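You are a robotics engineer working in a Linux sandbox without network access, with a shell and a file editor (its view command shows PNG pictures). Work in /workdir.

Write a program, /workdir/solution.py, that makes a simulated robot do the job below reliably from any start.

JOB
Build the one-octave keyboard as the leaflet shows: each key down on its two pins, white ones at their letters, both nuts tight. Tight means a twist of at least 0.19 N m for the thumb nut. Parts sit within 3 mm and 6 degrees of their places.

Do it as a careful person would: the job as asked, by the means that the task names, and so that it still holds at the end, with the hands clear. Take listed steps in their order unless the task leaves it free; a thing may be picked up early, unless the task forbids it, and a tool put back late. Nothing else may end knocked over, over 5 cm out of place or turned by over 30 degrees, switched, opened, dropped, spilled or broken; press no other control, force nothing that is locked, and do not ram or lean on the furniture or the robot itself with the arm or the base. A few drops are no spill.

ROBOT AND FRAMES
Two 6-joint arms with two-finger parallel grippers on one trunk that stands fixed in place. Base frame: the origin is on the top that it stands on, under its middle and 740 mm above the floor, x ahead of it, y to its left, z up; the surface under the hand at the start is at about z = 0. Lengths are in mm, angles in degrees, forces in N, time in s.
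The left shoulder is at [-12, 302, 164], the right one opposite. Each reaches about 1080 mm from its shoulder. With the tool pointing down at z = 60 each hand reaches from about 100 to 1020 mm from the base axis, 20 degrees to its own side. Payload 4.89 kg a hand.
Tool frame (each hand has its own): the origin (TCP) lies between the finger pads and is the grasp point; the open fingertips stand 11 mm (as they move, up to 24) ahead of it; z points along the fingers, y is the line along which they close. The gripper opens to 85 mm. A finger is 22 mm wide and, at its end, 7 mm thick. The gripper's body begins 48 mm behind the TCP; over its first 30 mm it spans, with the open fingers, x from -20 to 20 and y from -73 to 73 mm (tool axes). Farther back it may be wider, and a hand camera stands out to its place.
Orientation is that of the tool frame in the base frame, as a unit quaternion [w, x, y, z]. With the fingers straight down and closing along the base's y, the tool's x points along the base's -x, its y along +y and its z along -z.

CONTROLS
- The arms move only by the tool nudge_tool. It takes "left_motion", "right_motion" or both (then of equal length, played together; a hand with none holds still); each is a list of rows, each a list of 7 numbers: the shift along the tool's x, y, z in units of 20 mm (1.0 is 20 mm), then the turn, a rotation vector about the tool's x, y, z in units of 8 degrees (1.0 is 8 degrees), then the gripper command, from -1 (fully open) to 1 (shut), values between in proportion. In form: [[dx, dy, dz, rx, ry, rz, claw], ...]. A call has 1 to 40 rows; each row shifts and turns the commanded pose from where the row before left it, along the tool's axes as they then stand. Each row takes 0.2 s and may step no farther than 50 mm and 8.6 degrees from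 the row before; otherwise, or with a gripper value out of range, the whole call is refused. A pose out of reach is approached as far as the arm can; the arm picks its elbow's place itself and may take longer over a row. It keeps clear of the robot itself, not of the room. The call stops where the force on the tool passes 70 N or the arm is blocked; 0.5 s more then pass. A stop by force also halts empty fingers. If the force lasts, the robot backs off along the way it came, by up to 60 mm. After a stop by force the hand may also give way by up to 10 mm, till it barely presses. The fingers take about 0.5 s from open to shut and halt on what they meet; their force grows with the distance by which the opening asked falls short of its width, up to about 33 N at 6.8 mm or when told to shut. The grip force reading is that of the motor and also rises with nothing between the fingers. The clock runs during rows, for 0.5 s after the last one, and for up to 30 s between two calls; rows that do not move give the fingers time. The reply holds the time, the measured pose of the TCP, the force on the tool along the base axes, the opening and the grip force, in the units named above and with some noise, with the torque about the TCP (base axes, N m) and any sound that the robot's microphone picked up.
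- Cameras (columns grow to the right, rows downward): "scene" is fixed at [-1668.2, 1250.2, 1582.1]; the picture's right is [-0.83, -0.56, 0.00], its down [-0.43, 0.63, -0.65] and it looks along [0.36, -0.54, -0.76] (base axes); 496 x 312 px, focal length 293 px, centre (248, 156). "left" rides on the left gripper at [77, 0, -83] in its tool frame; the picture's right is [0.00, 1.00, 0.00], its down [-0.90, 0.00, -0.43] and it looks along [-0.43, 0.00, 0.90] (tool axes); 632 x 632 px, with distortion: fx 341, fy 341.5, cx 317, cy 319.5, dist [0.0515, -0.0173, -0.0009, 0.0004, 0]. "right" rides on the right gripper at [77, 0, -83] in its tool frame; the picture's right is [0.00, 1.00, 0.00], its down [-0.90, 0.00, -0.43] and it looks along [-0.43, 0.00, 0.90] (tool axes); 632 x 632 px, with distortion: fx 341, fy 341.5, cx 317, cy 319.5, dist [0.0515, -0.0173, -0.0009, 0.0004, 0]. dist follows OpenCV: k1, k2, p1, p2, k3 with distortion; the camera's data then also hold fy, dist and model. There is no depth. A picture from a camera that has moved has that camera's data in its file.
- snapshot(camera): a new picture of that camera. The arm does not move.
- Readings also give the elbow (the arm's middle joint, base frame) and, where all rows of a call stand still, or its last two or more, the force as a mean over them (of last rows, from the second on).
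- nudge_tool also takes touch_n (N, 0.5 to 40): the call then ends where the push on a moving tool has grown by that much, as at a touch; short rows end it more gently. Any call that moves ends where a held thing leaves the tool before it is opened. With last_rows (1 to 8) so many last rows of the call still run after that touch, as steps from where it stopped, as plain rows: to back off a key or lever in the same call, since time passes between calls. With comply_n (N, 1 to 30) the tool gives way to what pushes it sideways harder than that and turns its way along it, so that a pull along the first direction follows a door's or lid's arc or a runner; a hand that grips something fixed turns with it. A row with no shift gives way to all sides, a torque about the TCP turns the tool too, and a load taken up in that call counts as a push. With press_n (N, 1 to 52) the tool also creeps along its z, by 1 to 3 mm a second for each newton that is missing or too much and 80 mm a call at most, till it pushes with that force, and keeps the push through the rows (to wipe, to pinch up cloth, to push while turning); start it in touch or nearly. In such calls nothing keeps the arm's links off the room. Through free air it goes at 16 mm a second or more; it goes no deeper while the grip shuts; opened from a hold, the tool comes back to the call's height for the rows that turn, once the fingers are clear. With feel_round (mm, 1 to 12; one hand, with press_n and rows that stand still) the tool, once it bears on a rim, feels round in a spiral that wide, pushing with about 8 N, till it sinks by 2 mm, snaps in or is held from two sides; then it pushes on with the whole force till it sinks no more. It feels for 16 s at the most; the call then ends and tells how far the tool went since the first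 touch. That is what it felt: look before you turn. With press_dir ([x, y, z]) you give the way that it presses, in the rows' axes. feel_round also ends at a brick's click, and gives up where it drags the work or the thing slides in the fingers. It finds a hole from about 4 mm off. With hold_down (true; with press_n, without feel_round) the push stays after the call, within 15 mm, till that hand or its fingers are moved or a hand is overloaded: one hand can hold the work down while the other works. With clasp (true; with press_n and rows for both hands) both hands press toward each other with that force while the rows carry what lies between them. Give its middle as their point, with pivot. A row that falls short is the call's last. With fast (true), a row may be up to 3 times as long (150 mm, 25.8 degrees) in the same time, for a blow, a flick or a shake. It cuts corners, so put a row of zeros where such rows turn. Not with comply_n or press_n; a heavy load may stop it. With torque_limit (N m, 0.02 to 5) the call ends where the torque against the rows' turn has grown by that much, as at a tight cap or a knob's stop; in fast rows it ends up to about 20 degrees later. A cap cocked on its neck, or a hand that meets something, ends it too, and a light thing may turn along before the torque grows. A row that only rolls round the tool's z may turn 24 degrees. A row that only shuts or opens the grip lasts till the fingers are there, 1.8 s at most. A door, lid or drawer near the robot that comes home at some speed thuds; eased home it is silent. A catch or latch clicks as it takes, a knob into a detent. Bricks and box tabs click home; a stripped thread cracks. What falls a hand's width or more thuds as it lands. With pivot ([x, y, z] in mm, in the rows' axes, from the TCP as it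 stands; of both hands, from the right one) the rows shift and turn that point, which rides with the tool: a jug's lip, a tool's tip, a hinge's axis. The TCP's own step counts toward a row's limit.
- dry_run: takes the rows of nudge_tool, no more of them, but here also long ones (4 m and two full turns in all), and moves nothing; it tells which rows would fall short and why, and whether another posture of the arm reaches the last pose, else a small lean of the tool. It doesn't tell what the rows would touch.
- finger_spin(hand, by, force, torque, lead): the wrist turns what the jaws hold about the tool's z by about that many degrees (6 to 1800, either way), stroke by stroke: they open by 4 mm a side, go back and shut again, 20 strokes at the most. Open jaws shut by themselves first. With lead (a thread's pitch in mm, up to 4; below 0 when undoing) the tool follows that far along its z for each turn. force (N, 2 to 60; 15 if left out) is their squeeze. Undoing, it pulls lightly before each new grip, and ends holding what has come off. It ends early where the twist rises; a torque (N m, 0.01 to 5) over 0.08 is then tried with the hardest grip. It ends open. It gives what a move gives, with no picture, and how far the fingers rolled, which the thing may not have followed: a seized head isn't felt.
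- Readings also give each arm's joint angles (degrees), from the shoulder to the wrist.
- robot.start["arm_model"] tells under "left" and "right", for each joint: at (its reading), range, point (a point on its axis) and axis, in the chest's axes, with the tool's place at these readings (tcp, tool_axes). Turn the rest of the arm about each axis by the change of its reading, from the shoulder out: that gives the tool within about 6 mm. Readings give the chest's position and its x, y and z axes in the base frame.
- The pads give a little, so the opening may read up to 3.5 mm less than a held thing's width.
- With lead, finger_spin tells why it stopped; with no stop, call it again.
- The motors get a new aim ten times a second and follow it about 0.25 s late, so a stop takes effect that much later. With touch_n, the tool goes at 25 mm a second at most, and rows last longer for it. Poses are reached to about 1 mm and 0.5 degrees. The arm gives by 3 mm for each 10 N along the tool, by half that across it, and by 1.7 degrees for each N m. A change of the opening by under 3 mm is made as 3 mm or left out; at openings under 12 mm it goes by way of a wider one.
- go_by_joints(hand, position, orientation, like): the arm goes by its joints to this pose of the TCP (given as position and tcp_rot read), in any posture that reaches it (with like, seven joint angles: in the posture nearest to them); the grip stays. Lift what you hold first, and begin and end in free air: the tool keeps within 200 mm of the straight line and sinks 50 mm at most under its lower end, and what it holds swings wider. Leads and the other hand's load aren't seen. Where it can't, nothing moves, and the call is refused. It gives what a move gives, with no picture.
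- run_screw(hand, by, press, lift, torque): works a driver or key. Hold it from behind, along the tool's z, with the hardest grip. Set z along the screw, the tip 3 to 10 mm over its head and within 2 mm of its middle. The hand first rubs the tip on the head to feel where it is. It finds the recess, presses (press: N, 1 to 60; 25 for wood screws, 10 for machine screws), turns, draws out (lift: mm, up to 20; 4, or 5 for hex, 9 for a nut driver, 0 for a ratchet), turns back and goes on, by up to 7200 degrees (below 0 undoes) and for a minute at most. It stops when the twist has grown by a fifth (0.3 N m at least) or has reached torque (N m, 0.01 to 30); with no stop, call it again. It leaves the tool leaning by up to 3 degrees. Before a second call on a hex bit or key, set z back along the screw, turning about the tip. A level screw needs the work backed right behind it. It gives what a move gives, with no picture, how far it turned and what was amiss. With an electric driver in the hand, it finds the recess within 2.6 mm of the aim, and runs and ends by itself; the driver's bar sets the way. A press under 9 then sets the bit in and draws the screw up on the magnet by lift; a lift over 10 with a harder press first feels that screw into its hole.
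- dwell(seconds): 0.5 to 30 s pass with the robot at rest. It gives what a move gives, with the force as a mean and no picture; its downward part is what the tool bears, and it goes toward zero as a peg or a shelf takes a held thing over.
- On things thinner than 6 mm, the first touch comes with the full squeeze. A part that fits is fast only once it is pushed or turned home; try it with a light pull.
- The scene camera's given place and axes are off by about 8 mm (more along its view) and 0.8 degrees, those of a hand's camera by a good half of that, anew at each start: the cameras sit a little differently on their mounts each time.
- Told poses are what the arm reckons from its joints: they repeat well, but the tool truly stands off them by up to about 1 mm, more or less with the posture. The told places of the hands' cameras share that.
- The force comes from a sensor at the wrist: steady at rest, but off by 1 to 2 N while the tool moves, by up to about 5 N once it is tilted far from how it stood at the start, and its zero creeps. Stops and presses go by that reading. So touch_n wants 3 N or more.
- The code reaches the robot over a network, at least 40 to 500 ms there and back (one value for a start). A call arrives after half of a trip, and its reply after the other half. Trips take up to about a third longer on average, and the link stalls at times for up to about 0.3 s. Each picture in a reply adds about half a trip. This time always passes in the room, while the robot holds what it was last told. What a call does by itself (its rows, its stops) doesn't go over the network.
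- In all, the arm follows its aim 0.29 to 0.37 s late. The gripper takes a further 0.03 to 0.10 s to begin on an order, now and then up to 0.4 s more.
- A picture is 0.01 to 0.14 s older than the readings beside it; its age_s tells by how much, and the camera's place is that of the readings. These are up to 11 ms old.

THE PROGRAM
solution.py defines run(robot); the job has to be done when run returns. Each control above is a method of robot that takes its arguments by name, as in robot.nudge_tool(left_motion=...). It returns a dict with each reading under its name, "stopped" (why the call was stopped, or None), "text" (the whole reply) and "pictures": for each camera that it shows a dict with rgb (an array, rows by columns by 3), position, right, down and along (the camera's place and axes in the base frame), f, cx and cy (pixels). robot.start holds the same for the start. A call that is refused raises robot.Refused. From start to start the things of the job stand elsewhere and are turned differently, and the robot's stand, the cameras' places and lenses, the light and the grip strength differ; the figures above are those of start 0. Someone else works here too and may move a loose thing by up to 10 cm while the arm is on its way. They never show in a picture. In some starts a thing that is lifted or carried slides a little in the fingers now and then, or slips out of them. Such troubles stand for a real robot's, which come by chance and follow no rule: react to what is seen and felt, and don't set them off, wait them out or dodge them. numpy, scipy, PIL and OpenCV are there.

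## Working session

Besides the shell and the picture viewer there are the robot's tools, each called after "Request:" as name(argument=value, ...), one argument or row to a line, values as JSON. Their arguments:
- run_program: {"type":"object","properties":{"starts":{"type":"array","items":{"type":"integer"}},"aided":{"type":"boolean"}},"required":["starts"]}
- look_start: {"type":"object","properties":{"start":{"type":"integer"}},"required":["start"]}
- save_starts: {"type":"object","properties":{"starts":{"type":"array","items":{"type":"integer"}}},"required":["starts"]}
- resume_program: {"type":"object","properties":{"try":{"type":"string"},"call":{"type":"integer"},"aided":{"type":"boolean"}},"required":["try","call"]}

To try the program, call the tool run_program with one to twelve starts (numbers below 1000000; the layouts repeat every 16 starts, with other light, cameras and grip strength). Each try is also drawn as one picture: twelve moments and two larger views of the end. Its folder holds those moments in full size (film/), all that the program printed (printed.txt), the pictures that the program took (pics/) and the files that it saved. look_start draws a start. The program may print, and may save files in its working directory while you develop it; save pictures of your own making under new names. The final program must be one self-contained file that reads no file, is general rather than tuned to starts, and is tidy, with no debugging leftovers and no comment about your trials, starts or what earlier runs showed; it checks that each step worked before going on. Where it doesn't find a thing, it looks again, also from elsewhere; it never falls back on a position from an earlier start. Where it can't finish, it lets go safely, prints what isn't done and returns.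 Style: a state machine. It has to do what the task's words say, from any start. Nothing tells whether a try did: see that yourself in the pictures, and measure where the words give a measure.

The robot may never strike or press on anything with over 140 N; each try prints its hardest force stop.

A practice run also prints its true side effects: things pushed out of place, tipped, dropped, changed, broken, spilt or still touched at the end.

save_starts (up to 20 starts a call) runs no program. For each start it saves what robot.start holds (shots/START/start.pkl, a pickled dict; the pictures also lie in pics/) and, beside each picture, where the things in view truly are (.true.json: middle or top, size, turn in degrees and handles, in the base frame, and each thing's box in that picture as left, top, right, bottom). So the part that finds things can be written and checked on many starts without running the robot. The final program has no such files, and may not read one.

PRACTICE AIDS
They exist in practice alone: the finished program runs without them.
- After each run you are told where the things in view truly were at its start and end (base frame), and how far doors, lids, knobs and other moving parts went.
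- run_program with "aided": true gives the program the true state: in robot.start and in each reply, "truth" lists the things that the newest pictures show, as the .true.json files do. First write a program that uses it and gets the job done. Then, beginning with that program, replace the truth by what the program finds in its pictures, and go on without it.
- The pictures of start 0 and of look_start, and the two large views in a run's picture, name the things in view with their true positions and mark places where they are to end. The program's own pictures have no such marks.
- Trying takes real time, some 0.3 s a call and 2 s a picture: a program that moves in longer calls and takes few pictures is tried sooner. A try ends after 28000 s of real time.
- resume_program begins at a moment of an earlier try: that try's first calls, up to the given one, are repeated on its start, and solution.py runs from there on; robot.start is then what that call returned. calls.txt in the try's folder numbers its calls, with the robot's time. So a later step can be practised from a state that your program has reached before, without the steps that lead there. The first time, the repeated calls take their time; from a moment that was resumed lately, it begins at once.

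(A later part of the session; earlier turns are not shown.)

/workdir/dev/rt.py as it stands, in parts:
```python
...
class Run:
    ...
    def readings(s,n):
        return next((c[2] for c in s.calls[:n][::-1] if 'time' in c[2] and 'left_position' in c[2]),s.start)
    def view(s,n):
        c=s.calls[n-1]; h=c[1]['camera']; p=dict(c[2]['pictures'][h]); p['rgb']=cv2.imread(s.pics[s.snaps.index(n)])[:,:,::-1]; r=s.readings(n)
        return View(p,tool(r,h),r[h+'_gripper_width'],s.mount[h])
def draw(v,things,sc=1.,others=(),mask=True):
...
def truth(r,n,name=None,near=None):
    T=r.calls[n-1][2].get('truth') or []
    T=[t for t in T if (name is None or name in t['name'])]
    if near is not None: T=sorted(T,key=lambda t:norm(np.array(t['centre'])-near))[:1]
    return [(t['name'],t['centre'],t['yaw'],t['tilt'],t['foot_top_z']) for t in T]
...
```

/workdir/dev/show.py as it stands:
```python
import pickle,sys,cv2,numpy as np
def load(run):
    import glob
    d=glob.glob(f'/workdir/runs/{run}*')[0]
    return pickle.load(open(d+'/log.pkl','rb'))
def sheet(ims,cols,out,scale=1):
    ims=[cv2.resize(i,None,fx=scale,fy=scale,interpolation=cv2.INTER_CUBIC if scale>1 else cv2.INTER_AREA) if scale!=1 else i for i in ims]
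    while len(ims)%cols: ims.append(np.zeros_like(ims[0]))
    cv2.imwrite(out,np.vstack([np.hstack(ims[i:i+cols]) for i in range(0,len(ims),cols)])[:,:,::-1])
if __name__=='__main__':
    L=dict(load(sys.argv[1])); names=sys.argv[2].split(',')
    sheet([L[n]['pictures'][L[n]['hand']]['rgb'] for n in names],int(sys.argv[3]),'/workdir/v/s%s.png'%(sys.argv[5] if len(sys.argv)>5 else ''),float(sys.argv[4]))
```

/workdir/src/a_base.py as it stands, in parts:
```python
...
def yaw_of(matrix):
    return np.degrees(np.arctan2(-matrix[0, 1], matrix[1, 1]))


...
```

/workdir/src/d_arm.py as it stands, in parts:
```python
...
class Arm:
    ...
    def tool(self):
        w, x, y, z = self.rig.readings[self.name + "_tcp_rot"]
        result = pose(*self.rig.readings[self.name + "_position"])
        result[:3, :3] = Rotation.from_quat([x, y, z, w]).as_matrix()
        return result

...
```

Request:
run_program(
  starts=[214,223,220,219,215,213],
  aided=true,
)

```text
start 214: the program ran to its end; ended at 654 s after 234 calls; force stops 0; side effects: none; picture: runs/019_start214/film.png
truly, at the start (base frame, mm): key frame middle [349.0, -26.0, 39.0], turned -90.0 degrees; note c key middle [273.0, -240.0, 9.0], turned -89.0 degrees; sharp key middle [381.0, 131.0, 15.0], turned -93.0 degrees; note d key middle [322.0, -450.0, 9.0], turned -87.0 degrees; sharp key middle [234.0, 173.0, 15.0], turned -89.0 degrees; note e key middle [326.0, -333.0, 9.0], turned -87.0 degrees; note f key middle [259.0, -184.0, 9.0], turned -86.0 degrees; sharp key middle [333.0, 211.0, 15.0], turned -93.0 degrees; note g key middle [399.0, -505.0, 9.0], turned 92.0 degrees; sharp key middle [348.0, 248.0, 15.0], turned -90.0 degrees; note a key middle [321.0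, -288.0, 9.0], turned -90.0 degrees; sharp key middle [246.0, 281.0, 15.0], turned 93.0 degrees; note b key middle [379.0, -392.0, 9.0], turned -87.0 degrees; felt rail middle [231.0, 362.0, 7.0], turned -3.0 degrees; stop rail middle [264.0, 410.0, 7.0], turned 179.0 degrees; keyboard leaflet middle [615.0, -54.0, 133.0], turned -89.0 degrees
truly, at the end (base frame, mm): key frame middle [341.0, -30.0, 39.0], turned -93.0 degrees; note c key middle [273.0, -240.0, 9.0], turned -89.0 degrees; sharp key middle [381.0, 131.0, 15.0], turned -93.0 degrees; note d key middle [322.0, -450.0, 9.0], turned -87.0 degrees; sharp key middle [234.0, 173.0, 15.0], turned -89.0 degrees; note e key middle [326.0, -333.0, 9.0], turned -87.0 degrees; note f key middle [259.0, -184.0, 9.0], turned -86.0 degrees; sharp key middle [333.0, 211.0, 15.0], turned -93.0 degrees; note g key middle [399.0, -505.0, 9.0], turned 92.0 degrees; sharp key middle [348.0, 248.0, 15.0], turned -90.0 degrees; note a key middle [321.0, -288.0, 9.0], turned -90.0 degrees; note b key middle [379.0, -392.0, 9.0], turned -87.0 degrees; felt rail middle [462.0, -36.0, 23.0], turned -93.0 degrees; stop rail middle [386.0, -32.0, 60.0], turned -93.0 degrees; thumb nut middle [391.0, 68.0, 73.0], turned 106.0 degrees; thumb nut middle [381.0, -132.0, 73.0], turned -25.0 degrees
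The keyboard is built.

start 223: the program ran to its end; ended at 869 s after 195 calls; force stops 0; side effects: none; picture: runs/019_start223/film.png
truly, at the start (base frame, mm): key frame middle [347.0, -189.0, 39.0], turned -92.0 degrees; note c key middle [311.0, -394.0, 9.0], turned -92.0 degrees; sharp key middle [336.0, -27.0, 15.0], turned -82.0 degrees; note d key middle [285.0, -588.0, 9.0], turned -94.0 degrees; sharp key middle [353.0, 26.0, 15.0], turned -89.0 degrees; note e key middle [321.0, -485.0, 9.0], turned -90.0 degrees; note f key middle [342.0, -346.0, 9.0], turned -89.0 degrees; sharp key middle [331.0, 67.0, 15.0], turned -93.0 degrees; note g key middle [307.0, -673.0, 9.0], turned -99.0 degrees; sharp key middle [348.0, 98.0, 15.0], turned -90.0 degrees; note a key middle [321.0, -438.0, 9.0], turned -90.0 degrees; sharp key middle [330.0, 132.0, 15.0], turned -92.0 degrees; note b key middle [310.0, -529.0, 9.0], turned -92.0 degrees; felt rail middle [322.0, 209.0, 7.0], turned -168.0 degrees; stop rail middle [73.0, 218.0, 7.0], turned 42.0 degrees; thumb nut middle [171.0, -34.0, 7.0], turned -176.0 degrees
truly, at the end (base frame, mm): key frame middle [339.0, -192.0, 39.0], turned -95.0 degrees; note c key middle [311.0, -394.0, 9.0], turned -92.0 degrees; sharp key middle [336.0, -27.0, 15.0], turned -82.0 degrees; note d key middle [285.0, -588.0, 9.0], turned -94.0 degrees; sharp key middle [353.0, 26.0, 15.0], turned -89.0 degrees; note e key middle [321.0, -485.0, 9.0], turned -90.0 degrees; note f key middle [342.0, -346.0, 9.0], turned -89.0 degrees; sharp key middle [331.0, 67.0, 15.0], turned -93.0 degrees; note g key middle [307.0, -673.0, 9.0], turned -99.0 degrees; sharp key middle [348.0, 98.0,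 15.0], turned -90.0 degrees; note a key middle [321.0, -438.0, 9.0], turned -90.0 degrees; sharp key middle [330.0, 132.0, 15.0], turned -92.0 degrees; note b key middle [310.0, -529.0, 9.0], turned -92.0 degrees; felt rail middle [459.0, -203.0, 23.0], turned -95.0 degrees; stop rail middle [384.0, -196.0, 60.0], turned -95.0 degrees; thumb nut middle [393.0, -96.0, 73.0], turned 135.0 degrees
The keyboard is built.

start 220: the program ran to its end; ended at 588 s after 188 calls; force stops 0; side effects: none; picture: runs/019_start220/film.png
truly, at the start (base frame, mm): key frame middle [348.0, -278.0, 39.0], turned -91.0 degrees; note c key middle [321.0, -495.0, 9.0], turned -90.0 degrees; sharp key middle [359.0, -119.0, 15.0], turned -91.0 degrees; note d key middle [291.0, -730.0, 9.0], turned -90.0 degrees; sharp key middle [348.0, -82.0, 15.0], turned -88.0 degrees; note e key middle [336.0, -584.0, 9.0], turned -89.0 degrees; note f key middle [315.0, -443.0, 9.0], turned -88.0 degrees; sharp key middle [358.0, -41.0, 15.0], turned -92.0 degrees; note g key middle [414.0, -785.0, 9.0], turned -94.0 degrees; sharp key middle [423.0, 0.0, 15.0], turned -92.0 degrees; note a key middle [306.0, -539.0, 9.0], turned -92.0 degrees; sharp key middle [467.0, 58.0, 15.0], turned -90.0 degrees; note b key middle [399.0, -642.0, 9.0], turned -85.0 degrees; stop rail middle [484.0, 144.0, 7.0], turned -20.0 degrees; keyboard leaflet middle [622.0, -244.0, 133.0], turned -92.0 degrees; blue patch lead middle [343.0, 238.0, 3.0]
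truly, at the end (base frame, mm): key frame middle [346.0, -277.0, 39.0], turned -91.0 degrees; note c key middle [321.0, -495.0, 9.0], turned -90.0 degrees; sharp key middle [359.0, -119.0, 15.0], turned -91.0 degrees; note d key middle [291.0, -730.0, 9.0], turned -90.0 degrees; sharp key middle [348.0, -82.0, 15.0], turned -88.0 degrees; note e key middle [336.0, -584.0, 9.0], turned -89.0 degrees; note f key middle [315.0, -443.0, 9.0], turned -88.0 degrees; sharp key middle [358.0, -41.0, 15.0], turned -92.0 degrees; note g key middle [414.0, -785.0, 9.0], turned -94.0 degrees; sharp key middle [423.0, 0.0, 15.0], turned -92.0 degrees; note a key middle [306.0, -539.0, 9.0], turned -92.0 degrees; sharp key middle [468.0, 57.0, 15.0], turned -89.0 degrees; note b key middle [399.0, -642.0, 9.0], turned -85.0 degrees; felt rail middle [466.0, -279.0, 23.0], turned -91.0 degrees; stop rail middle [391.0, -277.0, 60.0], turned -91.0 degrees; thumb nut middle [392.0, -178.0, 73.0], turned -112.0 degrees
The keyboard is built.

start 219: the program ran to its end; ended at 8984 s after 898 calls; force stops 1, the hardest at 70 N; side effects: none; picture: runs/019_start219/film.png
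truly, at the start (base frame, mm): key frame middle [334.0, -79.0, 39.0], turned -91.0 degrees; note c key middle [325.0, -297.0, 9.0], turned -90.0 degrees; sharp key middle [364.0, 70.0, 15.0], turned -89.0 degrees; note d key middle [302.0, -487.0, 9.0], turned -92.0 degrees; sharp key middle [368.0, 122.0, 15.0], turned -87.0 degrees; note e key middle [333.0, -392.0, 9.0], turned -89.0 degrees; note f key middle [336.0, -248.0, 9.0], turned -95.0 degrees; sharp key middle [342.0, 170.0, 15.0], turned -90.0 degrees; note g key middle [347.0, -567.0, 9.0], turned -98.0 degrees; sharp key middle [287.0, 202.0, 15.0], turned -91.0 degrees; note a key middle [321.0, -338.0, 9.0], turned -90.0 degrees; sharp key middle [392.0, 262.0, 15.0], turned -88.0 degrees; note b key middle [308.0, -435.0, 9.0], turned -91.0 degrees; stop rail middle [338.0, 324.0, 7.0], turned 167.0 degrees; keyboard leaflet middle [613.0, -97.0, 133.0], turned -89.0 degrees
truly, at the end (base frame, mm): key frame middle [340.0, -89.0, 39.0], turned -89.0 degrees; note c key middle [325.0, -297.0, 9.0], turned -90.0 degrees; sharp key middle [364.0, 70.0, 15.0], turned -89.0 degrees; note d key middle [302.0, -487.0, 9.0], turned -92.0 degrees; sharp key middle [368.0, 122.0, 15.0], turned -87.0 degrees; note e key middle [333.0, -392.0, 9.0], turned -89.0 degrees; note f key middle [336.0, -248.0, 9.0], turned -95.0 degrees; sharp key middle [342.0, 170.0, 15.0], turned -90.0 degrees; note g key middle [347.0, -567.0, 9.0], turned -98.0 degrees; note a key middle [321.0, -338.0, 9.0], turned -90.0 degrees; sharp key middle [392.0, 262.0, 15.0], turned -88.0 degrees; note b key middle [308.0, -435.0, 9.0], turned -91.0 degrees; felt rail middle [459.0, -86.0, 23.0], turned -89.0 degrees; stop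 rail middle [385.0, -88.0, 60.0], turned 91.0 degrees; thumb nut middle [383.0, 12.0, 73.0], turned 104.0 degrees; thumb nut middle [388.0, -189.0, 74.0], turned 58.0 degrees
Not done: the right nut

start 215: the program ran to its end; ended at 528 s after 176 calls; force stops 0; side effects: none; picture: runs/019_start215/film.png
truly, at the start (base frame, mm): key frame middle [348.0, -384.0, 39.0], turned -83.0 degrees; note c key middle [280.0, -586.0, 9.0], turned -91.0 degrees; sharp key middle [348.0, -225.0, 15.0], turned -90.0 degrees; note d key middle [316.0, -792.0, 9.0], turned -89.0 degrees; sharp key middle [347.0, -191.0, 15.0], turned 91.0 degrees; note e key middle [321.0, -686.0, 9.0], turned -92.0 degrees; note f key middle [321.0, -545.0, 9.0], turned -90.0 degrees; sharp key middle [373.0, -146.0, 15.0], turned -86.0 degrees; note g key middle [454.0, -870.0, 9.0], turned -79.0 degrees; sharp key middle [442.0, -101.0, 15.0], turned -85.0 degrees; note a key middle [331.0, -636.0, 9.0], turned -92.0 degrees; sharp key middle [354.0, -54.0, 15.0], turned -94.0 degrees; note b key middle [207.0, -737.0, 9.0], turned -89.0 degrees; felt rail middle [369.0, 2.0, 7.0], turned 177.0 degrees; stop rail middle [161.0, 56.0, 7.0], turned 3.0 degrees; thumb nut middle [102.0, -205.0, 7.0], turned 76.0 degrees
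truly, at the end (base frame, mm): key frame middle [346.0, -383.0, 39.0], turned -83.0 degrees; note c key middle [280.0, -586.0, 9.0], turned -91.0 degrees; sharp key middle [348.0, -225.0, 15.0], turned -90.0 degrees; note d key middle [316.0, -792.0, 9.0], turned -89.0 degrees; sharp key middle [347.0, -191.0, 15.0], turned 91.0 degrees; note e key middle [321.0, -686.0, 9.0], turned -92.0 degrees; note f key middle [321.0, -545.0, 9.0], turned -90.0 degrees; sharp key middle [373.0, -146.0, 15.0], turned -86.0 degrees; note g key middle [454.0, -870.0, 9.0], turned -79.0 degrees; sharp key middle [442.0, -101.0, 15.0], turned -85.0 degrees; note a key middle [331.0, -636.0, 9.0], turned -92.0 degrees; sharp key middle [354.0, -54.0, 15.0], turned -94.0 degrees; note b key middle [207.0, -737.0, 9.0], turned -89.0 degrees; felt rail middle [466.0, -368.0, 23.0], turned 97.0 degrees; stop rail middle [391.0, -377.0, 60.0], turned -83.0 degrees; thumb nut middle [403.0, -477.0, 73.0], turned 40.0 degrees
The keyboard is built.

start 213: the program ran to its end; ended at 765 s after 282 calls; force stops 0; side effects: none; picture: runs/019_start213/film.png
truly, at the start (base frame, mm): key frame middle [318.0, -182.0, 39.0], turned -89.0 degrees; note c key middle [415.0, -397.0, 9.0], turned -90.0 degrees; sharp key middle [345.0, -29.0, 15.0], turned -87.0 degrees; note d key middle [314.0, -607.0, 9.0], turned -86.0 degrees; sharp key middle [358.0, 18.0, 15.0], turned -94.0 degrees; note e key middle [371.0, -493.0, 9.0], turned 88.0 degrees; note f key middle [344.0, -347.0, 9.0], turned -85.0 degrees; sharp key middle [333.0, 53.0, 15.0], turned -90.0 degrees; note g key middle [360.0, -660.0, 9.0], turned -87.0 degrees; sharp key middle [401.0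, 94.0, 15.0], turned -88.0 degrees; note a key middle [386.0, -448.0, 9.0], turned -91.0 degrees; sharp key middle [271.0, 138.0, 15.0], turned -87.0 degrees; note b key middle [321.0, -535.0, 9.0], turned -90.0 degrees; felt rail middle [354.0, 204.0, 7.0], turned -179.0 degrees; stop rail middle [207.0, 254.0, 7.0], turned 178.0 degrees; thumb nut middle [102.0, -84.0, 7.0], turned 14.0 degrees
truly, at the end (base frame, mm): key frame middle [317.0, -183.0, 39.0], turned -89.0 degrees; note c key middle [415.0, -397.0, 9.0], turned -90.0 degrees; sharp key middle [345.0, -29.0, 15.0], turned -87.0 degrees; note d key middle [314.0, -607.0, 9.0], turned -86.0 degrees; sharp key middle [358.0, 18.0, 15.0], turned -94.0 degrees; note e key middle [371.0, -493.0, 9.0], turned 88.0 degrees; note f key middle [344.0, -347.0, 9.0], turned -85.0 degrees; sharp key middle [333.0, 53.0, 15.0], turned -90.0 degrees; note g key middle [360.0, -660.0, 9.0], turned -87.0 degrees; sharp key middle [401.0, 94.0, 15.0], turned -88.0 degrees; note a key middle [386.0, -448.0, 9.0], turned -91.0 degrees; sharp key middle [271.0, 138.0, 15.0], turned -87.0 degrees; note b key middle [321.0, -535.0, 9.0], turned -90.0 degrees; felt rail middle [437.0, -182.0, 23.0], turned -90.0 degrees; stop rail middle [363.0, -183.0, 60.0], turned 90.0 degrees; thumb nut middle [363.0, -283.0, 73.0], turned -11.0 degrees
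The keyboard is built.
```

```bash
cd /workdir; for s in 214 223 213; do echo "--- $s"; grep -av "^[0-9]* *\(miss\|width\|frame\|scan\|calib\|check\)" runs/019_start$s/log.txt | cut -c1-200 | head -60; done
```

```text
--- 214
0 /workdir/runs/019_start214
48 ===== the felt rail 51.8
50 plan left felt rail [232.06 361.87   7.  ] [ 39.2    0.    29.15  18.82  -0.   179.01] False -0.0
53 pre-grasp 0.91 [-0.83  0.86 -0.13]
59 in hand 0.92 [ 0.33 -0.23 -2.87  0.   -6.02 -0.03] 17.9
59 TROUBLE the part has slid in the fingers
65 put down felt rail 0 [350.46 345.45   7.  ] 0.43
66 ===== the felt rail 97.3
68 plan left felt rail [350.46 345.45   7.  ] [-12.     0.    27.39   0.    -0.     0.  ] False 0.0
71 pre-grasp 1.0 [ 1.27  0.46 -0.15]
77 in hand 0.86 [-0.97  0.63 -0.   -0.    0.   -0.16] 17.9
80 down [ 0.03  0.13  0.49  0.08  0.08 -0.15] [0.6  0.38] 0.84 [-0.6, 0.3, 0.1] [-0.08, -0.1, -0.02]
90 ===== the stop rail 129.0
92 plan left stop rail [265.18 410.24   7.  ] [-70.     0.    27.24   0.    -0.     0.  ] False -0.0
95 pre-grasp 0.98 [ 0.87 -0.41  0.01]
101 in hand 0.28 [0. 0. 0. 0. 0. 0.] 23.2
101 TROUBLE the part has slid in the fingers
107 put down stop rail 0 [264.32 410.68   7.  ] -0.24
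108 ===== the stop rail 166.2
110 plan left stop rail [264.32 410.68   7.  ] [-70.     0.    27.24   0.    -0.     0.  ] False -0.0
113 pre-grasp 1.0 [-2.64 -1.68 -0.54]
119 in hand 0.22 [0. 0. 0. 0. 0. 0.] 22.7
119 TROUBLE the part has slid in the fingers
125 put down stop rail 0 [266.99 412.3    7.  ] 0.46
126 ===== the stop rail 199.3
128 plan left stop rail [266.99 412.3    7.  ] [-70.     0.    27.24   0.    -0.     0.  ] False -0.0
131 pre-grasp 1.0 [-1.17 -1.65 -0.59]
137 in hand 0.65 [ -0.67   0.66 -14.24   0.02  12.03   0.23] 22.1
137 TROUBLE the part has slid in the fingers
142 stopped: stopped in row 8 (left hand): the force on the tool changed by as much as was asked; the commanded pose now lies on the row's line, as far along as the tool got
143 put down stop rail 0 [268.21 413.91   7.  ] 10.68
144 ===== the stop rail 232.6
146 plan left stop rail [268.21 413.91   7.  ] [-70.     0.    27.24   0.    -0.     0.  ] False -0.0
149 pre-grasp 0.93 [-6.13 -0.31 -0.19]
155 in hand 0.99 [ 1.08  0.22 -0.    0.   -0.    0.02] 22.1
155 FRAME MOVED [-7.11 -5.13  0.    0.   -0.   -3.09]
158 in hand 1.0 [ 1.07  0.22 -0.    0.   -0.   -0.03] 22.1
161 down [ 0.27 -0.27  1.3   0.   -0.99 -0.36] [-0.    2.59] 0.9 [-0.1, 0.8, 2.8] [0.0, 0.06, 0.01]
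171 ===== the left nut 267.6
173 plan left nut [141.06   0.93   6.5 ] [ 0.    0.   27.07  0.   -0.    0.  ] False -0.0
176 pre-grasp 1.0 [-0.36  1.5   0.49]
182 in hand 1.0 [-0.43 -0.1   0.   -0.   -0.    0.  ] 25.3
186 stopped: stopped in row 4 (left hand): the force on the tool changed by as much as was asked; the commanded pose now lies on the row's line, as far along as the tool got
187 down [-0.23  0.81  7.13 -0.11 -0.23 -0.15] [7.13] 1.0 [0.2, 0.5, -0.4] [-0.05, 0.06, 0.01]
188 {'stopped': None, 'time': 350.0, 'fingers rolled': 1080.0, 'strokes': 7, 'pictures': {}} [393.2  67.9  96.1] 38.4
189 {'stopped': None, 'time': 411.8, 'fingers rolled': 900.0, 'strokes': 6, 'pictures': {}} [392.2  69.   93.6] 38.1
190 {'stopped': 'the twist at the wrist rose to the torque asked for', 'time': 445.8, 'fingers rolled': 202.0, 'strokes': 4, 'pictures': {}} [391.9  69.2  93.2] 38.4
199 ===== the right nut 452.1
203 ===== the right nut 455.2
207 plan right nut [ 76.91 123.82   6.5 ] [ 0.    0.   27.07  0.   -0.    0.  ] False 0.0
210 pre-grasp 1.0 [-0.27 -0.25 -0.  ]
216 in hand 1.0 [ 0.61 -0.67  0.   -0.   -0.    0.  ] 25.9
219 stopped: stopped in row 5 (right hand): the force on the tool changed by as much as was asked; the commanded pose now lies on the row's line, as far along as the tool got
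220 down [ 0.3  -0.42  6.53  0.11  0.12 -0.02] [6.53] 1.0 [0.0, -0.7, 0.2] [0.04, -0.03, -0.01]
221 {'stopped': None, 'time': 548.0, 'fingers rolled': 1020.0, 'strokes': 7, 'pictures': {}} [ 383.  -130.9   96. ] 38.4
222 {'stopped': None, 'time': 608.7, 'fingers rolled': 910.0, 'strokes': 6, 'pictures': {}} [ 382.5 -131.9   92.3] 39.2
223 {'stopped': 'the twist at the wrist rose to the torque asked for', 'time': 643.0, 'fingers rolled': 254.0, 'strokes': 4, 'pictures': {}} [ 381.6 -132.3   90.8] 38.1
234 cpu 34.83
--- 223
0 /workdir/runs/019_start223
48 ===== the felt rail 51.6
50 plan left felt rail [322.04 207.98   7.  ] [-12.     0.    27.39   0.    -0.     0.  ] False -0.0
53 pre-grasp 0.91 [-0.69 -0.98 -0.14]
59 in hand 0.98 [-0.43 -0.4  -1.11 -0.   -0.14 -0.1 ] 17.9
64 down [ 0.49  0.32  0.08  0.08 -0.06 -0.07] [0.01 0.16] 0.84 [0.1, 1.5, 0.9] [-0.18, 0.07, 0.0]
76 ===== the stop rail 90.2
84 ===== the stop rail 97.1
88 plan left stop rail [ 73.54 217.2    7.  ] [-44.38   0.    29.62   0.   -24.     0.  ] False -0.0
91 pre-grasp 0.87 [-1.34  0.15  0.01]
97 in hand 0.89 [ 1.71 -0.15 -1.44  0.    0.21  0.34] 22.0
102 down [ 0.15  0.31  0.77  0.22 -0.2  -0.41] [0.51 1.03] 0.82 [0.1, 0.2, 2.4] [-0.23, 0.07, 0.04]
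114 ===== the left nut 143.6
116 plan right nut [171.19 -35.02   6.5 ] [ 0.    0.   27.07  0.   -0.    0.  ] False 0.0
119 pre-grasp 0.97 [-1.02  1.49  0.03]
125 in hand 0.97 [ 0.7   0.31  0.   -0.   -0.   -0.  ] 26.0
129 stopped: stopped in row 4 (right hand): the force on the tool changed by as much as was asked; the commanded pose now lies on the row's line, as far along as the tool got
130 down [ 1.17 -0.2   5.94  0.   -0.23  0.25] [5.94] 0.97 [0.0, 0.8, -0.4] [-0.08, -0.09, -0.01]
131 {'stopped': None, 'time': 225.9, 'head pan, tilt': [-17.0, 68.3], 'fingers rolled': 1020.0, 'strokes': 7, 'pictures': {}} [395.1 -90.2  95.8] 38.7
132 {'stopped': None, 'time': 286.5, 'head pan, tilt': [-17.0, 68.3], 'fingers rolled': 900.0, 'strokes': 6, 'pictures': {}} [394.  -89.9  93.1] 39.3
133 {'stopped': 'the twist at the wrist rose to the torque asked for', 'time': 355.5, 'head pan, tilt': [-17.0, 68.3], 'fingers rolled': 596.0, 'strokes': 8, 'pictures': {}} [394.3 -88.8  90.9] 38.4
142 ===== the right nut 362.3
144 plan right nut [151.08  25.81   6.5 ] [ 0.    0.   27.07  0.   -0.    0.  ] False -0.0
147 pre-grasp 1.0 [-0.83  1.69  1.47]
153 in hand 1.0 [ 0.04 -0.28  0.    0.   -0.   -0.  ] 25.6
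156 stopped: stopped in row 4 (right hand): the force on the tool changed by as much as was asked; the commanded pose now lies on the row's line, as far along as the tool got
157 down [-0.05 -0.    6.93 -0.11 -0.   -0.12] [6.93] 0.97 [-0.5, 0.4, 0.9] [-0.06, -0.02, 0.02]
158 {'stopped': None, 'time': 444.9, 'head pan, tilt': [-17.0, 68.3], 'fingers rolled': 1050.0, 'strokes': 7, 'pictures': {}} [ 386.8 -289.5   96.8] 38.4
159 {'stopped': None, 'time': 506.0, 'head pan, tilt': [-17.0, 68.3], 'fingers rolled': 900.0, 'strokes': 6, 'pictures': {}} [ 385.8 -290.3   93. ] 38.4
160 {'stopped': None, 'time': 577.1, 'head pan, tilt': [-17.0, 68.3], 'fingers rolled': 778.0, 'strokes': 7, 'pictures': {}} [ 384.  -291.1   91.3] 38.4
161 {'stopped': None, 'time': 648.7, 'head pan, tilt': [-17.0, 68.3], 'fingers rolled': 845.0, 'strokes': 8, 'pictures': {}} [ 381.3 -292.    91.6] 38.4
162 {'stopped': None, 'time': 716.2, 'head pan, tilt': [-17.0, 68.3], 'fingers rolled': 723.0, 'strokes': 6, 'pictures': {}} [ 379.5 -293.3   91. ] 38.4
171 ===== the right nut 722.4
183 {'stopped': None, 'time': 811.5, 'head pan, tilt': [-17.0, 68.3], 'fingers rolled': 723.0, 'strokes': 9, 'pictures': {}} [ 377.4 -292.8   91.4] 38.4
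184 {'stopped': 'the twist at the wrist rose to the torque asked for', 'time': 859.6, 'head pan, tilt': [-17.0, 68.3], 'fingers rolled': 462.0, 'strokes': 6, 'pictures': {}} [ 376.1 -296.    91.3] 38.
195 cpu 25.63
--- 213
0 /workdir/runs/019_start213
48 ===== the felt rail 62.6
50 plan left felt rail [354.6  203.85   7.  ] [-12.     0.    27.39   0.    -0.     0.  ] False 0.0
53 pre-grasp 0.91 [ 0.64 -0.54 -0.05]
59 in hand 0.92 [ 1.41  0.48 -0.   -0.    0.   -0.15] 17.8
62 down [ 0.2  -0.23  0.24 -0.   -0.16 -0.21] [0.03 0.45] 0.91 [-0.9, 0.7, 0.6] [-0.13, -0.13, 0.01]
74 ===== the stop rail 103.1
78 plan left stop rail [208.44 253.77   7.  ] [-12.83   0.    28.99   0.    12.     0.  ] False 0.0
81 pre-grasp 0.81 [-0.88  0.15 -0.09]
87 in hand 0.81 [ 1.95  0.49  2.12 -0.02 -9.17  0.17] 22.0
87 TROUBLE the part has slid in the fingers
92 put down stop rail 0 [207.57 253.94   7.  ] 0.32
93 ===== the stop rail 140.1
95 dry 19 left hand would fall short: row 6 (row 6: the arm would meet the robot's body; short by 104.0 mm and 0.0 degrees; another posture of the arm reaches the last pose)
96 dry 20 left hand would fall short: row 6 (row 6: the arm would meet the robot's body; short by 104.0 mm and 0.0 degrees; another posture of the arm reaches the last pose)
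97 dry 20 left hand would fall short: row 6 (row 6: the arm would meet the robot's body; short by 104.0 mm and 0.0 degrees; another posture of the arm reaches the last pose)
98 dry 20 left hand would fall short: row 6 (row 6: the arm would meet the robot's body; short by 104.0 mm and 0.0 degrees; another posture of the arm reaches the last pose)
100 dry 20 left hand would fall short: row 6 (row 6: the arm would meet the robot's body; short by 104.0 mm and 0.0 degrees; another posture of the arm reaches the last pose)
101 dry 20 left hand would fall short: row 6 (row 6: the arm would meet the robot's body; short by 104.0 mm and 0.0 degrees; another posture of the arm reaches the last pose)
102 dry 20 left hand would fall short: row 6 (row 6: the arm would meet the robot's body; short by 104.0 mm and 0.0 degrees; another posture of the arm reaches the last pose)
103 dry 21 left hand would fall short: row 6 (row 6: the arm would meet the robot's body; short by 104.0 mm and 0.0 degrees; another posture of the arm reaches the last pose)
107 plan right stop rail [207.57 253.94   7.  ] [ 70.     0.    27.24   0.    -0.   180.  ] False 0.0
110 pre-grasp 1.0 [ 0.26 -1.93 -0.39]
116 in hand 1.0 [ 0.73 -0.04 -0.    0.    0.   -0.18] 22.0
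121 down [ 0.36  0.28  0.86  0.08  0.24 -0.09] [1.17 0.54] 0.96 [-0.3, 0.5, 3.3] [-0.21, -0.05, 0.02]
131 ===== the left nut 191.4
135 ===== the left nut 195.1
137 plan right nut [100.22  12.82   6.5 ] [  0.     0.    27.07   0.    -0.   180.  ] False -0.0
140 pre-grasp 0.94 [-0.82  0.19 -0.  ]
146 in hand 0.21 [-0. -0.  0.  0.  0.  0.] 25.5
146 TROUBLE the part has slid in the fingers
151 put down nut 0 [99.4  12.99  6.5 ] 0.53
152 ===== the left nut 234.3
154 plan right nut [99.4  12.99  6.5 ] [  0.     0.    27.07   0.    -0.   180.  ] False -0.0
157 pre-grasp 0.94 [ 0.2  -0.9   0.45]
163 in hand 0.2 [-0. -0.  0.  0.  0.  0.] 25.2
163 TROUBLE the part has slid in the fingers
167 stopped: stopped in row 9 (right hand): the force on the tool changed by as much as was asked; the commanded pose now lies on the row's line, as far along as the tool got
168 put down nut 0 [99.61 12.1   6.5 ] 0.23
169 ===== the left nut 268.0
171 plan right nut [99.61 12.1   6.5 ] [  0.     0.    27.07   0.    -0.   180.  ] False -0.0
174 pre-grasp 0.97 [ 0.41 -0.58 -5.35]
180 in hand 0.19 [-0. -0.  0.  0.  0.  0.] 25.5
180 TROUBLE the part has slid in the fingers
184 stopped: stopped in row 9 (right hand): the force on the tool changed by as much as was asked; the commanded pose now lies on the row's line, as far along as the tool got
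185 put down nut 0 [100.03  11.53   6.5 ] 0.43
186 ===== the left nut 301.0
188 plan right nut [100.03  11.53   6.5 ] [   0.      0.     27.07   -0.     -0.   -165.  ] False -0.0
191 pre-grasp 0.98 [-0.28 -0.48  2.75]
197 in hand 0.39 [-0. -0.  0.  0.  0.  0.] 25.9
197 TROUBLE the part has slid in the fingers
202 put down nut 0 [99.72 11.07  6.5 ] 0.03
203 ===== the left nut 335.0
205 plan right nut [99.72 11.07  6.5 ] [   0.      0.     27.07   -0.     -0.   -165.  ] False -0.0
208 pre-grasp 0.98 [-0.16 -1.11  1.57]
214 in hand 0.19 [-0. -0.  0.  0.  0.  0.] 25.9
214 TROUBLE the part has slid in the fingers
219 put down nut 0 [99.54  9.97  6.5 ] -0.07
220 ===== the left nut 368.7
222 plan right nut [99.54  9.97  6.5 ] [  0.     0.    27.07   0.    -0.   180.  ] False -0.0
```

```bash
cd /workdir; awk '/left nut/{f=1} f' runs/019_start219/log.txt | grep -av "^[0-9]* *\(miss\|width\)" | cut -c1-220 | head -70
```

```text
138 ===== the left nut 192.7
140 plan left nut [112.86  -8.16   6.5 ] [  0.     0.    27.07  -0.    -0.   -45.  ] False -0.0
143 pre-grasp 0.95 [0.11 2.71 1.48]
149 in hand 0.96 [-0.6   0.32  0.   -0.   -0.   -0.  ] 25.8
149 frame 0.89 0.28 [-0.32  0.37  0.46  0.04]
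152 stopped: stopped in row 5 (left hand): the force on the tool changed by as much as was asked; the commanded pose now lies on the row's line, as far along as the tool got
153 down [-0.43  0.24  8.13 -0.24  0.08 -0.1 ] [8.13] 0.96 [0.6, 0.0, 1.5] [0.02, 0.07, 0.02]
154 {'stopped': None, 'time': 280.1, 'fingers rolled': 1090.0, 'strokes': 7, 'pictures': {}} [380.3  21.   99.1] 39.1
155 {'stopped': None, 'time': 343.1, 'fingers rolled': 900.0, 'strokes': 6, 'pictures': {}} [379.6  21.9  96.3] 39.1
156 {'stopped': 'the twist at the wrist rose to the torque asked for', 'time': 376.5, 'fingers rolled': 181.0, 'strokes': 4, 'pictures': {}} [379.1  22.2  96.1] 39.5
165 frame 0.93 0.53 [-0.67  1.72 -0.11  0.72]
165 check the left nut 0.95 1.0 [-0.03  0.21  0.95  0.1  -0.28  0.  ] [0.95]
165 ===== the right nut 383.9
169 plan right nut [68.07 58.16  6.5 ] [   0.      0.     27.07   -0.     -0.   -135.  ] False -0.0
172 pre-grasp 1.0 [ 0.07  1.87 -3.01]
178 in hand 0.68 [-0.11  1.46 -2.81 -3.54  3.52  0.  ] 25.1
178 frame 0.74 0.3 [-0.89 -0.79 -0.75  0.25]
181 stopped: stopped in row 4 (right hand): the force on the tool changed by as much as was asked; the commanded pose now lies on the row's line, as far along as the tool got
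182 rub stopped in row 2 (right hand): it sank and bears again, or is held from two sides; the commanded pose is now the measured one [ 380.4 -176.9  104.3] .0, 163.9]
chest axes: [[1.0, 0.0, 0.0], [0.0, 1.0, 0.0], [0.0, 0.0, 1.0]]
stopped in row 2 (right hand): it sank and bears again, or is held from two sides; the commanded pose is now the measured one
183 down [ 0.25  0.52  8.59 -0.05  0.69  0.1 ] [8.59] 1.0 [0.7, -0.2, 0.0] [-0.04, -0.02, 0.02]
184 stopped: stopped in row 4 (right hand): the held thing left the tool; the commanded pose is now the measured one
184 TROUBLE the right arm was stopped or has lost its load
184 DROPPED at [ 380.2 -176.7  134.5] 0.0
185 ===== the right nut 429.6
197 seek nut 376.35 -178.08
197 frame 0.81 0.54 [ 0.45 -1.67  0.06 -0.15]
197 found (0, array([ 398.38, -210.92,    3.43]), array([0.69, 0.33, 0.01]))
197 ===== the right nut 437.8
199 plan right nut [ 398.38 -210.92    3.43] [  0.    -5.    31.54   9.42   9.42 -89.64] True -0.69
202 pre-grasp 0.65 [-0.12  0.86 -0.  ]
211 put down nut 0 [334.05 319.01   6.5 ] -0.03
212 ===== the right nut 469.9
216 plan left nut [334.05 319.01   6.5 ] [ 0.    0.   27.07  0.   -0.    0.  ] False 0.0
219 pre-grasp 0.73 [-1.74  1.67  6.63]
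225 in hand 0.53 [-1.72 -0.05  2.05 -0.    9.39 -0.  ] 25.5
225 TROUBLE the part has slid in the fingers
229 stopped: stopped in row 9 (left hand): the force on the tool changed by as much as was asked; the commanded pose now lies on the row's line, as far along as the tool got
230 put down nut 0 [337.21 322.58   6.5 ] 2.04
231 ===== the right nut 507.7
233 plan left nut [337.21 322.58   6.5 ] [   0.      0.     27.07   -0.     -0.   -165.  ] False 0.0
236 pre-grasp 0.81 [ 1.81 -0.09 -0.  ]
242 in hand 0.56 [0.25 0.1  0.   0.   0.   0.  ] 25.8
242 frame 0.94 0.23 [ 0.17  1.6   0.36 -0.18]
246 down [  2.91   0.68   0.44   3.   -10.88   0.16] [0.44] 0.54 [0.2, 1.0, 0.8] [-0.04, 0.03, 0.02]
247 {'stopped': None, 'time': 600.2, 'fingers rolled': 1100.0, 'strokes': 7, 'pictures': {}} [ 376.5 -177.9   91.4] 38.8
248 {'stopped': None, 'time': 663.0, 'fingers rolled': 900.0, 'strokes': 6, 'pictures': {}} [ 376.8 -179.1   91.2] 38.8
249 {'stopped': None, 'time': 725.5, 'fingers rolled': 900.0, 'strokes': 6, 'pictures': {}} [ 377.6 -178.6   91.1] 38.8
250 {'stopped': None, 'time': 788.5, 'fingers rolled': 900.0, 'strokes': 6, 'pictures': {}} [ 376.8 -177.8   90.9] 38.4
251 {'stopped': None, 'time': 850.5, 'fingers rolled': 900.0, 'strokes': 6, 'pictures': {}} [ 376.9 -178.6   90.5] 38.4
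260 frame 0.93 0.52 [ 0.12 -0.28 -0.12 -0.13]
260 check the right nut 0.69 1.0 [ 0.1  -0.46 -2.87  0.02 -0.27  0.  ] [-2.87]
260 ===== the right nut 862.6
274 {'stopped': None, 'time': 944.4, 'fingers rolled': 940.0, 'strokes': 6, 'pictures': {}} [ 376.8 -179.1   92.3] 38.8
275 {'stopped': None, 'time': 1006.6, 'fingers rolled': 900.0, 'strokes': 6, 'pictures': {}} [ 377.1 -179.1   92.5] 38.4
276 {'stopped': None, 'time': 1069.0, 'fingers rolled': 900.0, 'strokes': 6, 'pictures': {}} [ 377.7 -179.5   93.1] 38.4
277 {'stopped': None, 'time': 1131.2, 'fingers rolled': 900.0, 'strokes': 6, 'pictures': {}} [ 377.7 -179.2   93.2] 38.4
278 {'stopped': None, 'time': 1193.6, 'fingers rolled': 900.0, 'strokes': 6, 'pictures': {}} [ 377.3 -179.    93.5] 38.4
287 frame 0.85 0.52 [ 0.45 -1.78 -0.37  0.29]
287 check the stop rail 0.91 0.7 [ 0.31 -0.03  1.32 -0.04  1.29 -0.64] [ 3.01 -0.37]
287 press the stop rail [-75.     0.     3.01]
290 stopped: stopped in row 4 (right hand): the force on the tool changed by as much as was asked; the commanded pose now lies on the row's line, as far along as the tool got
291 rub None [ 378.2 -154.8   97.2] 
300 frame 0.9 0.52 [-0.26  0.1  -0.16  0.01]
300 check the stop rail 0.92 0.7 [-0.13 -0.56 -0.15 -0.02  0.65 -0.25] [ 0.7  -1.01]
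300 ===== the right nut 1222.5
312 {'stopped': None, 'time': 1297.8, 'fingers rolled': 940.0, 'strokes': 6, 'pictures': {}} [ 377.5 -178.7   92.3] 38.8
313 {'stopped': None, 'time': 1359.7, 'fingers rolled': 900.0, 'strokes': 6, 'pictures': {}} [ 376.5 -179.4   91.9] 38.8
314 {'stopped': None, 'time': 1421.9, 'fingers rolled': 900.0, 'strokes': 6, 'pictures': {}} [ 377.2 -178.7   91.5] 38.4
```

```bash
cd /workdir; cat dev/rt.py dev/ds.py; ls runs/019_start214/pics | head -50 | tr '\n' ' '
```

```text
import sys,pickle,glob,time,re,os
sys.path.insert(0,'/workdir/dev')
from show import sheet
exec(''.join(open(f).read() for f in sorted(glob.glob('/workdir/src/[a-e]_*.py'))))
np.set_printoptions(suppress=True,linewidth=200,precision=2)
log=lambda *a:None
def tool(rep,h):
    T=pose(*rep[h+'_position']); q=rep[h+'_tcp_rot']; T[:3,:3]=Rotation.from_quat([*q[1:],q[0]]).as_matrix(); return T
class Run:
    def __init__(s,name):
        s.d=f'/workdir/runs/{name}'; s.start,s.calls=pickle.load(open(s.d+'/calls.pkl','rb')); s.mount={'left':np.eye(4),'right':np.eye(4)}; s.frame={}
        s.log=open(s.d+'/log.txt').read()
        for h,m,f,y in re.findall(r'calibrated (\w+) \S+ \[(.*?)\] \[(.*?)\] (\S+)',s.log): s.mount[h]=from_step(np.array(m.split(),float)); s.frame[h]=pose(*map(float,f.split()),float(y))
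        s.pics=sorted((f for f in glob.glob(s.d+'/pics/*.png') if not os.path.basename(f).startswith('000')),key=lambda f:int(os.path.basename(f).split('_')[0]))
        s.snaps=[i+1 for i,c in enumerate(s.calls) if c[0]=='snapshot']
    def readings(s,n):
        return next((c[2] for c in s.calls[:n][::-1] if 'time' in c[2] and 'left_position' in c[2]),s.start)
    def view(s,n):
        c=s.calls[n-1]; h=c[1]['camera']; p=dict(c[2]['pictures'][h]); p['rgb']=cv2.imread(s.pics[s.snaps.index(n)])[:,:,::-1]; r=s.readings(n)
        return View(p,tool(r,h),r[h+'_gripper_width'],s.mount[h])
def draw(v,things,sc=1.,others=(),mask=True):
    im=v.rgb.astype(np.uint8).copy()
    if mask: im[v.free<.5]=im[v.free<.5]*.8+(0,0,40)
    im=cv2.resize(im,None,fx=sc,fy=sc,interpolation=cv2.INTER_CUBIC)
    for t in things:
        m=Match(v,t,[o for o in others if o is not t],2.5)
        if len(m.points):
            for u,ok in zip((v.project(apply(t.pose,m.points))+.5)*sc-.5,m.found&(abs(m.offset)<1.3)): cv2.circle(im,tuple(int(x*16) for x in u),16,(0,255,255) if ok else (255,0,255),-1,cv2.LINE_AA,4)
    return im
def truth(r,n,name=None,near=None):
    T=r.calls[n-1][2].get('truth') or []
    T=[t for t in T if (name is None or name in t['name'])]
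    if near is not None: T=sorted(T,key=lambda t:norm(np.array(t['centre'])-near))[:1]
    return [(t['name'],t['centre'],t['yaw'],t['tilt'],t['foot_top_z']) for t in T]
if __name__=='__main__':
    r=Run(sys.argv[1]); ns=[int(a) for a in sys.argv[2].split(',')]
    sheet([draw(r.view(n),[],mask=False) for n in ns],min(3,len(ns)),'/workdir/v/s1.png',float(sys.argv[3]) if len(sys.argv)>3 else 1)
exec(open('/workdir/dev/rt.py').read().split("if __name__")[0])
def kind_of(name):
    return name[5].upper() if name.startswith('note') else 'sharp' if 'sharp' in name else 'nut' if 'nut' in name else name
def events(name,what):
    """yield run,n,kind,grip,state for log lines of this sort"""
    r=Run(name); st=pickle.load(open(r.d+'/states.pkl','rb')) if os.path.exists(r.d+'/states.pkl') else {}
    kind=grip=None
    for l in r.log.split('\n'):
        m=re.match(r'(\d+) plan (\w+) (.*?) \[(.*?)\] \[(.*?)\]',l)
        if m: kind=m[3]; grip=from_step(np.array(m[5].split(),float))@inv(DOWN)
        m=re.match(r'(\d+) (%s)'%what,l)
        if m:
            n=int(m[1]); ks=[k for k in st if k<=n]
            yield r,n,kind,grip,st[max(ks)] if ks else None,l
def true_of(r,n,kind,near):
    ts=[t for t in r.calls[n-1][2].get('truth') or [] if 'yaw' in t and kind_of(t['name'])==kind]
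    return min(ts,key=lambda t:norm(np.array(t['centre'])-near)) if ts else None
def frame_of(s):
    seats=leaflet_order()
    return Thing(assembly([t for t,v in zip(seats,s['seats']) if v[0]]),np.array(s['frame']))
def loose_of(s): return [Thing(rolled(k,r),np.array(p)) for k,r,p in s['loose']]
RUNS=['016_start1','016_start4','016_start8','016_start10','016_start11','016_start12','016_start13']
000_left.json 000_left.png 000_right.json 000_right.png 000_scene.json 000_scene.png 007_right.json 007_right.png 010_right.json 010_right.png 014_right.json 014_right.png 017_right.json 017_right.png 021_right.json 021_right.png 025_right.json 025_right.png 030_right.json 030_right.png 036_left.json 036_left.png 040_left.json 040_left.png 043_left.json 043_left.png 047_left.json 047_left.png 051_left.json 051_left.png 056_left.json 056_left.png 062_left.json 062_left.png 070_left.json 070_left.png 085_left.json 085_left.png 092_left.json 092_left.png 096_left.json 096_left.png 104_left.json 104_left.png 107_left.json 107_left.png 113_left.json 113_left.png 120_left.json 120_left.png 
```

```bash
cd /workdir; cat > /tmp/a.py <<'EOF'
exec(open('/workdir/dev/ds.py').read())
a,b=Run('019_start214'),Run('019_start213')
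sheet([draw(r.view(n),[],mask=False) for r,n in ((a,59),(a,95),(a,101),(a,137),(b,87),(b,146))],3,'/workdir/v/s1.png',.8)
for r,ns in ((a,list(range(53,60))+list(range(95,102))+list(range(131,138))),(b,range(81,88))):
    for n in ns:
        c=r.calls[n-1]; h='left'; q=c[2]
        if c[0]=='nudge_tool': print(n,len(c[1][h+'_motion']),q['time'],q[h+'_position'],round(yaw_of(tool(q,h))),q[h+'_gripper_width'],q[h+'_force'],q[h+'_ft_torque'],[ (t[1],t[2],t[3]) for t in truth(r,n,'rail',np.array(q[h+'_position']))], q.get('sound',''))
        elif c[0]=='snapshot': print(n,'snap',[ (t[1],t[2],t[3]) for t in truth(r,n,'rail',np.array(r.readings(n)[h+'_position']))],truth(r,n,'frame'))
EOF
python3 /tmp/a.py
```

```text
53 snap [([231.0, 362.0, 7.0], -3.0, 0)] [('key frame', [349.0, -26.0, 39.0], -90.0, 0, [0.0, 77.0])]
54 8 64.0 [270.8, 360.8, 28.6] 177 27.2 [0.4, 1.3, -1.0] [-0.19, 0.08, 0.04] [([231.0, 362.0, 7.0], -3.0, 0)] 
55 1 65.1 [270.8, 360.8, 28.5] 177 17.9 [0.3, 1.3, -0.9] [-0.2, 0.05, 0.04] [([230.0, 363.0, 7.0], -3.0, 0)] 
56 11 68.5 [306.1, 360.1, 134.1] 177 17.9 [0.1, 1.5, -0.3] [-0.2, 0.01, 0.03] [([266.0, 362.0, 109.0], -3.0, 6)] 
58 36 76.7 [471.0, 13.3, 133.5] -90 17.9 [-0.4, 1.5, -0.7] [-0.22, -0.05, 0.01] [([470.0, -27.0, 108.0], 90.0, 6)] 
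59 snap [([470.0, -27.0, 108.0], 90.0, 6)] [('key frame', [349.0, -26.0, 39.0], -90.0, 0, [0.0, 77.0])]
95 snap [([264.0, 410.0, 7.0], 179.0, 0)] [('key frame', [349.0, -26.0, 39.0], -90.0, 0, [0.0, 77.0])]
96 7 139.6 [333.8, 408.9, 27.3] 179 30.1 [0.5, 0.6, 0.3] [-0.11, 0.06, 0.02] [([264.0, 410.0, 7.0], 179.0, 0)] 
97 1 140.7 [333.7, 408.7, 27.5] 179 22.1 [0.0, 0.4, 0.0] [-0.06, -0.01, 0.01] [([264.0, 410.0, 7.0], 178.0, 0)] 
98 5 142.5 [334.0, 408.7, 132.7] 179 22.1 [1.4, -0.1, -1.1] [-0.13, -0.18, 0.11] [([268.0, 409.0, 89.0], 179.0, 19)] 
100 36 150.6 [396.9, 43.9, 131.2] -89 23.2 [6.3, 3.4, -0.1] [-0.13, -0.34, 0.96] [([402.0, -22.0, 86.0], -85.0, 21)] 
101 snap [([402.0, -22.0, 86.0], -85.0, 20)] [('key frame', [343.0, -29.0, 39.0], -93.0, 0, [0.0, 77.0])]
131 snap [([267.0, 414.0, 7.0], 177.0, 0)] [('key frame', [342.0, -30.0, 39.0], -93.0, 0, [0.0, 77.0])]
132 7 205.6 [338.9, 410.5, 27.2] 177 30.7 [-0.4, -0.5, -0.7] [0.07, -0.06, 0.02] [([267.0, 414.0, 7.0], 177.0, 0)] 
133 1 206.7 [338.8, 410.5, 27.2] 177 22.1 [-0.1, -0.3, -0.6] [0.06, 0.03, 0.01] [([267.0, 414.0, 7.0], 177.0, 0)] 
134 5 208.5 [338.4, 411.4, 132.1] 177 22.1 [1.2, -0.4, -1.6] [0.0, -0.09, 0.0] [([270.0, 414.0, 91.0], 177.0, 16)] 
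136 36 216.6 [396.1, 44.4, 132.4] -90 22.1 [0.1, 1.6, -0.9] [-0.19, -0.13, 0.16] [([396.0, -24.0, 92.0], -90.0, 16)] 
137 snap [([396.0, -24.0, 92.0], -90.0, 16)] [('key frame', [342.0, -30.0, 39.0], -93.0, 0, [0.0, 77.0])]
81 snap [([207.0, 254.0, 7.0], 178.0, 0)] [('key frame', [318.0, -182.0, 39.0], -89.0, 0, [0.0, 77.0])]
82 8 116.6 [194.9, 253.8, 29.4] -2 31.1 [-0.3, 0.1, 0.3] [-0.02, -0.07, 0.0] [([207.0, 254.0, 7.0], 178.0, 0)] 
83 1 117.8 [194.9, 253.9, 29.5] -2 22.0 [-0.1, 0.3, 0.1] [-0.03, -0.04, 0.0] [([207.0, 253.0, 7.0], 178.0, 0)] 
84 5 120.2 [194.5, 253.7, 133.7] -1 22.0 [0.1, 0.1, -4.3] [-0.19, -0.38, 0.07] [([207.0, 253.0, 114.0], 179.0, 10)] 
86 26 126.5 [363.3, -170.3, 133.4] -90 22.0 [-0.3, 0.6, -0.1] [-0.1, -0.05, -0.01] [([363.0, -183.0, 113.0], 91.0, 9)] 
87 snap [([363.0, -183.0, 113.0], 91.0, 9)] [('key frame', [318.0, -182.0, 39.0], -89.0, 0, [0.0, 77.0])]
```

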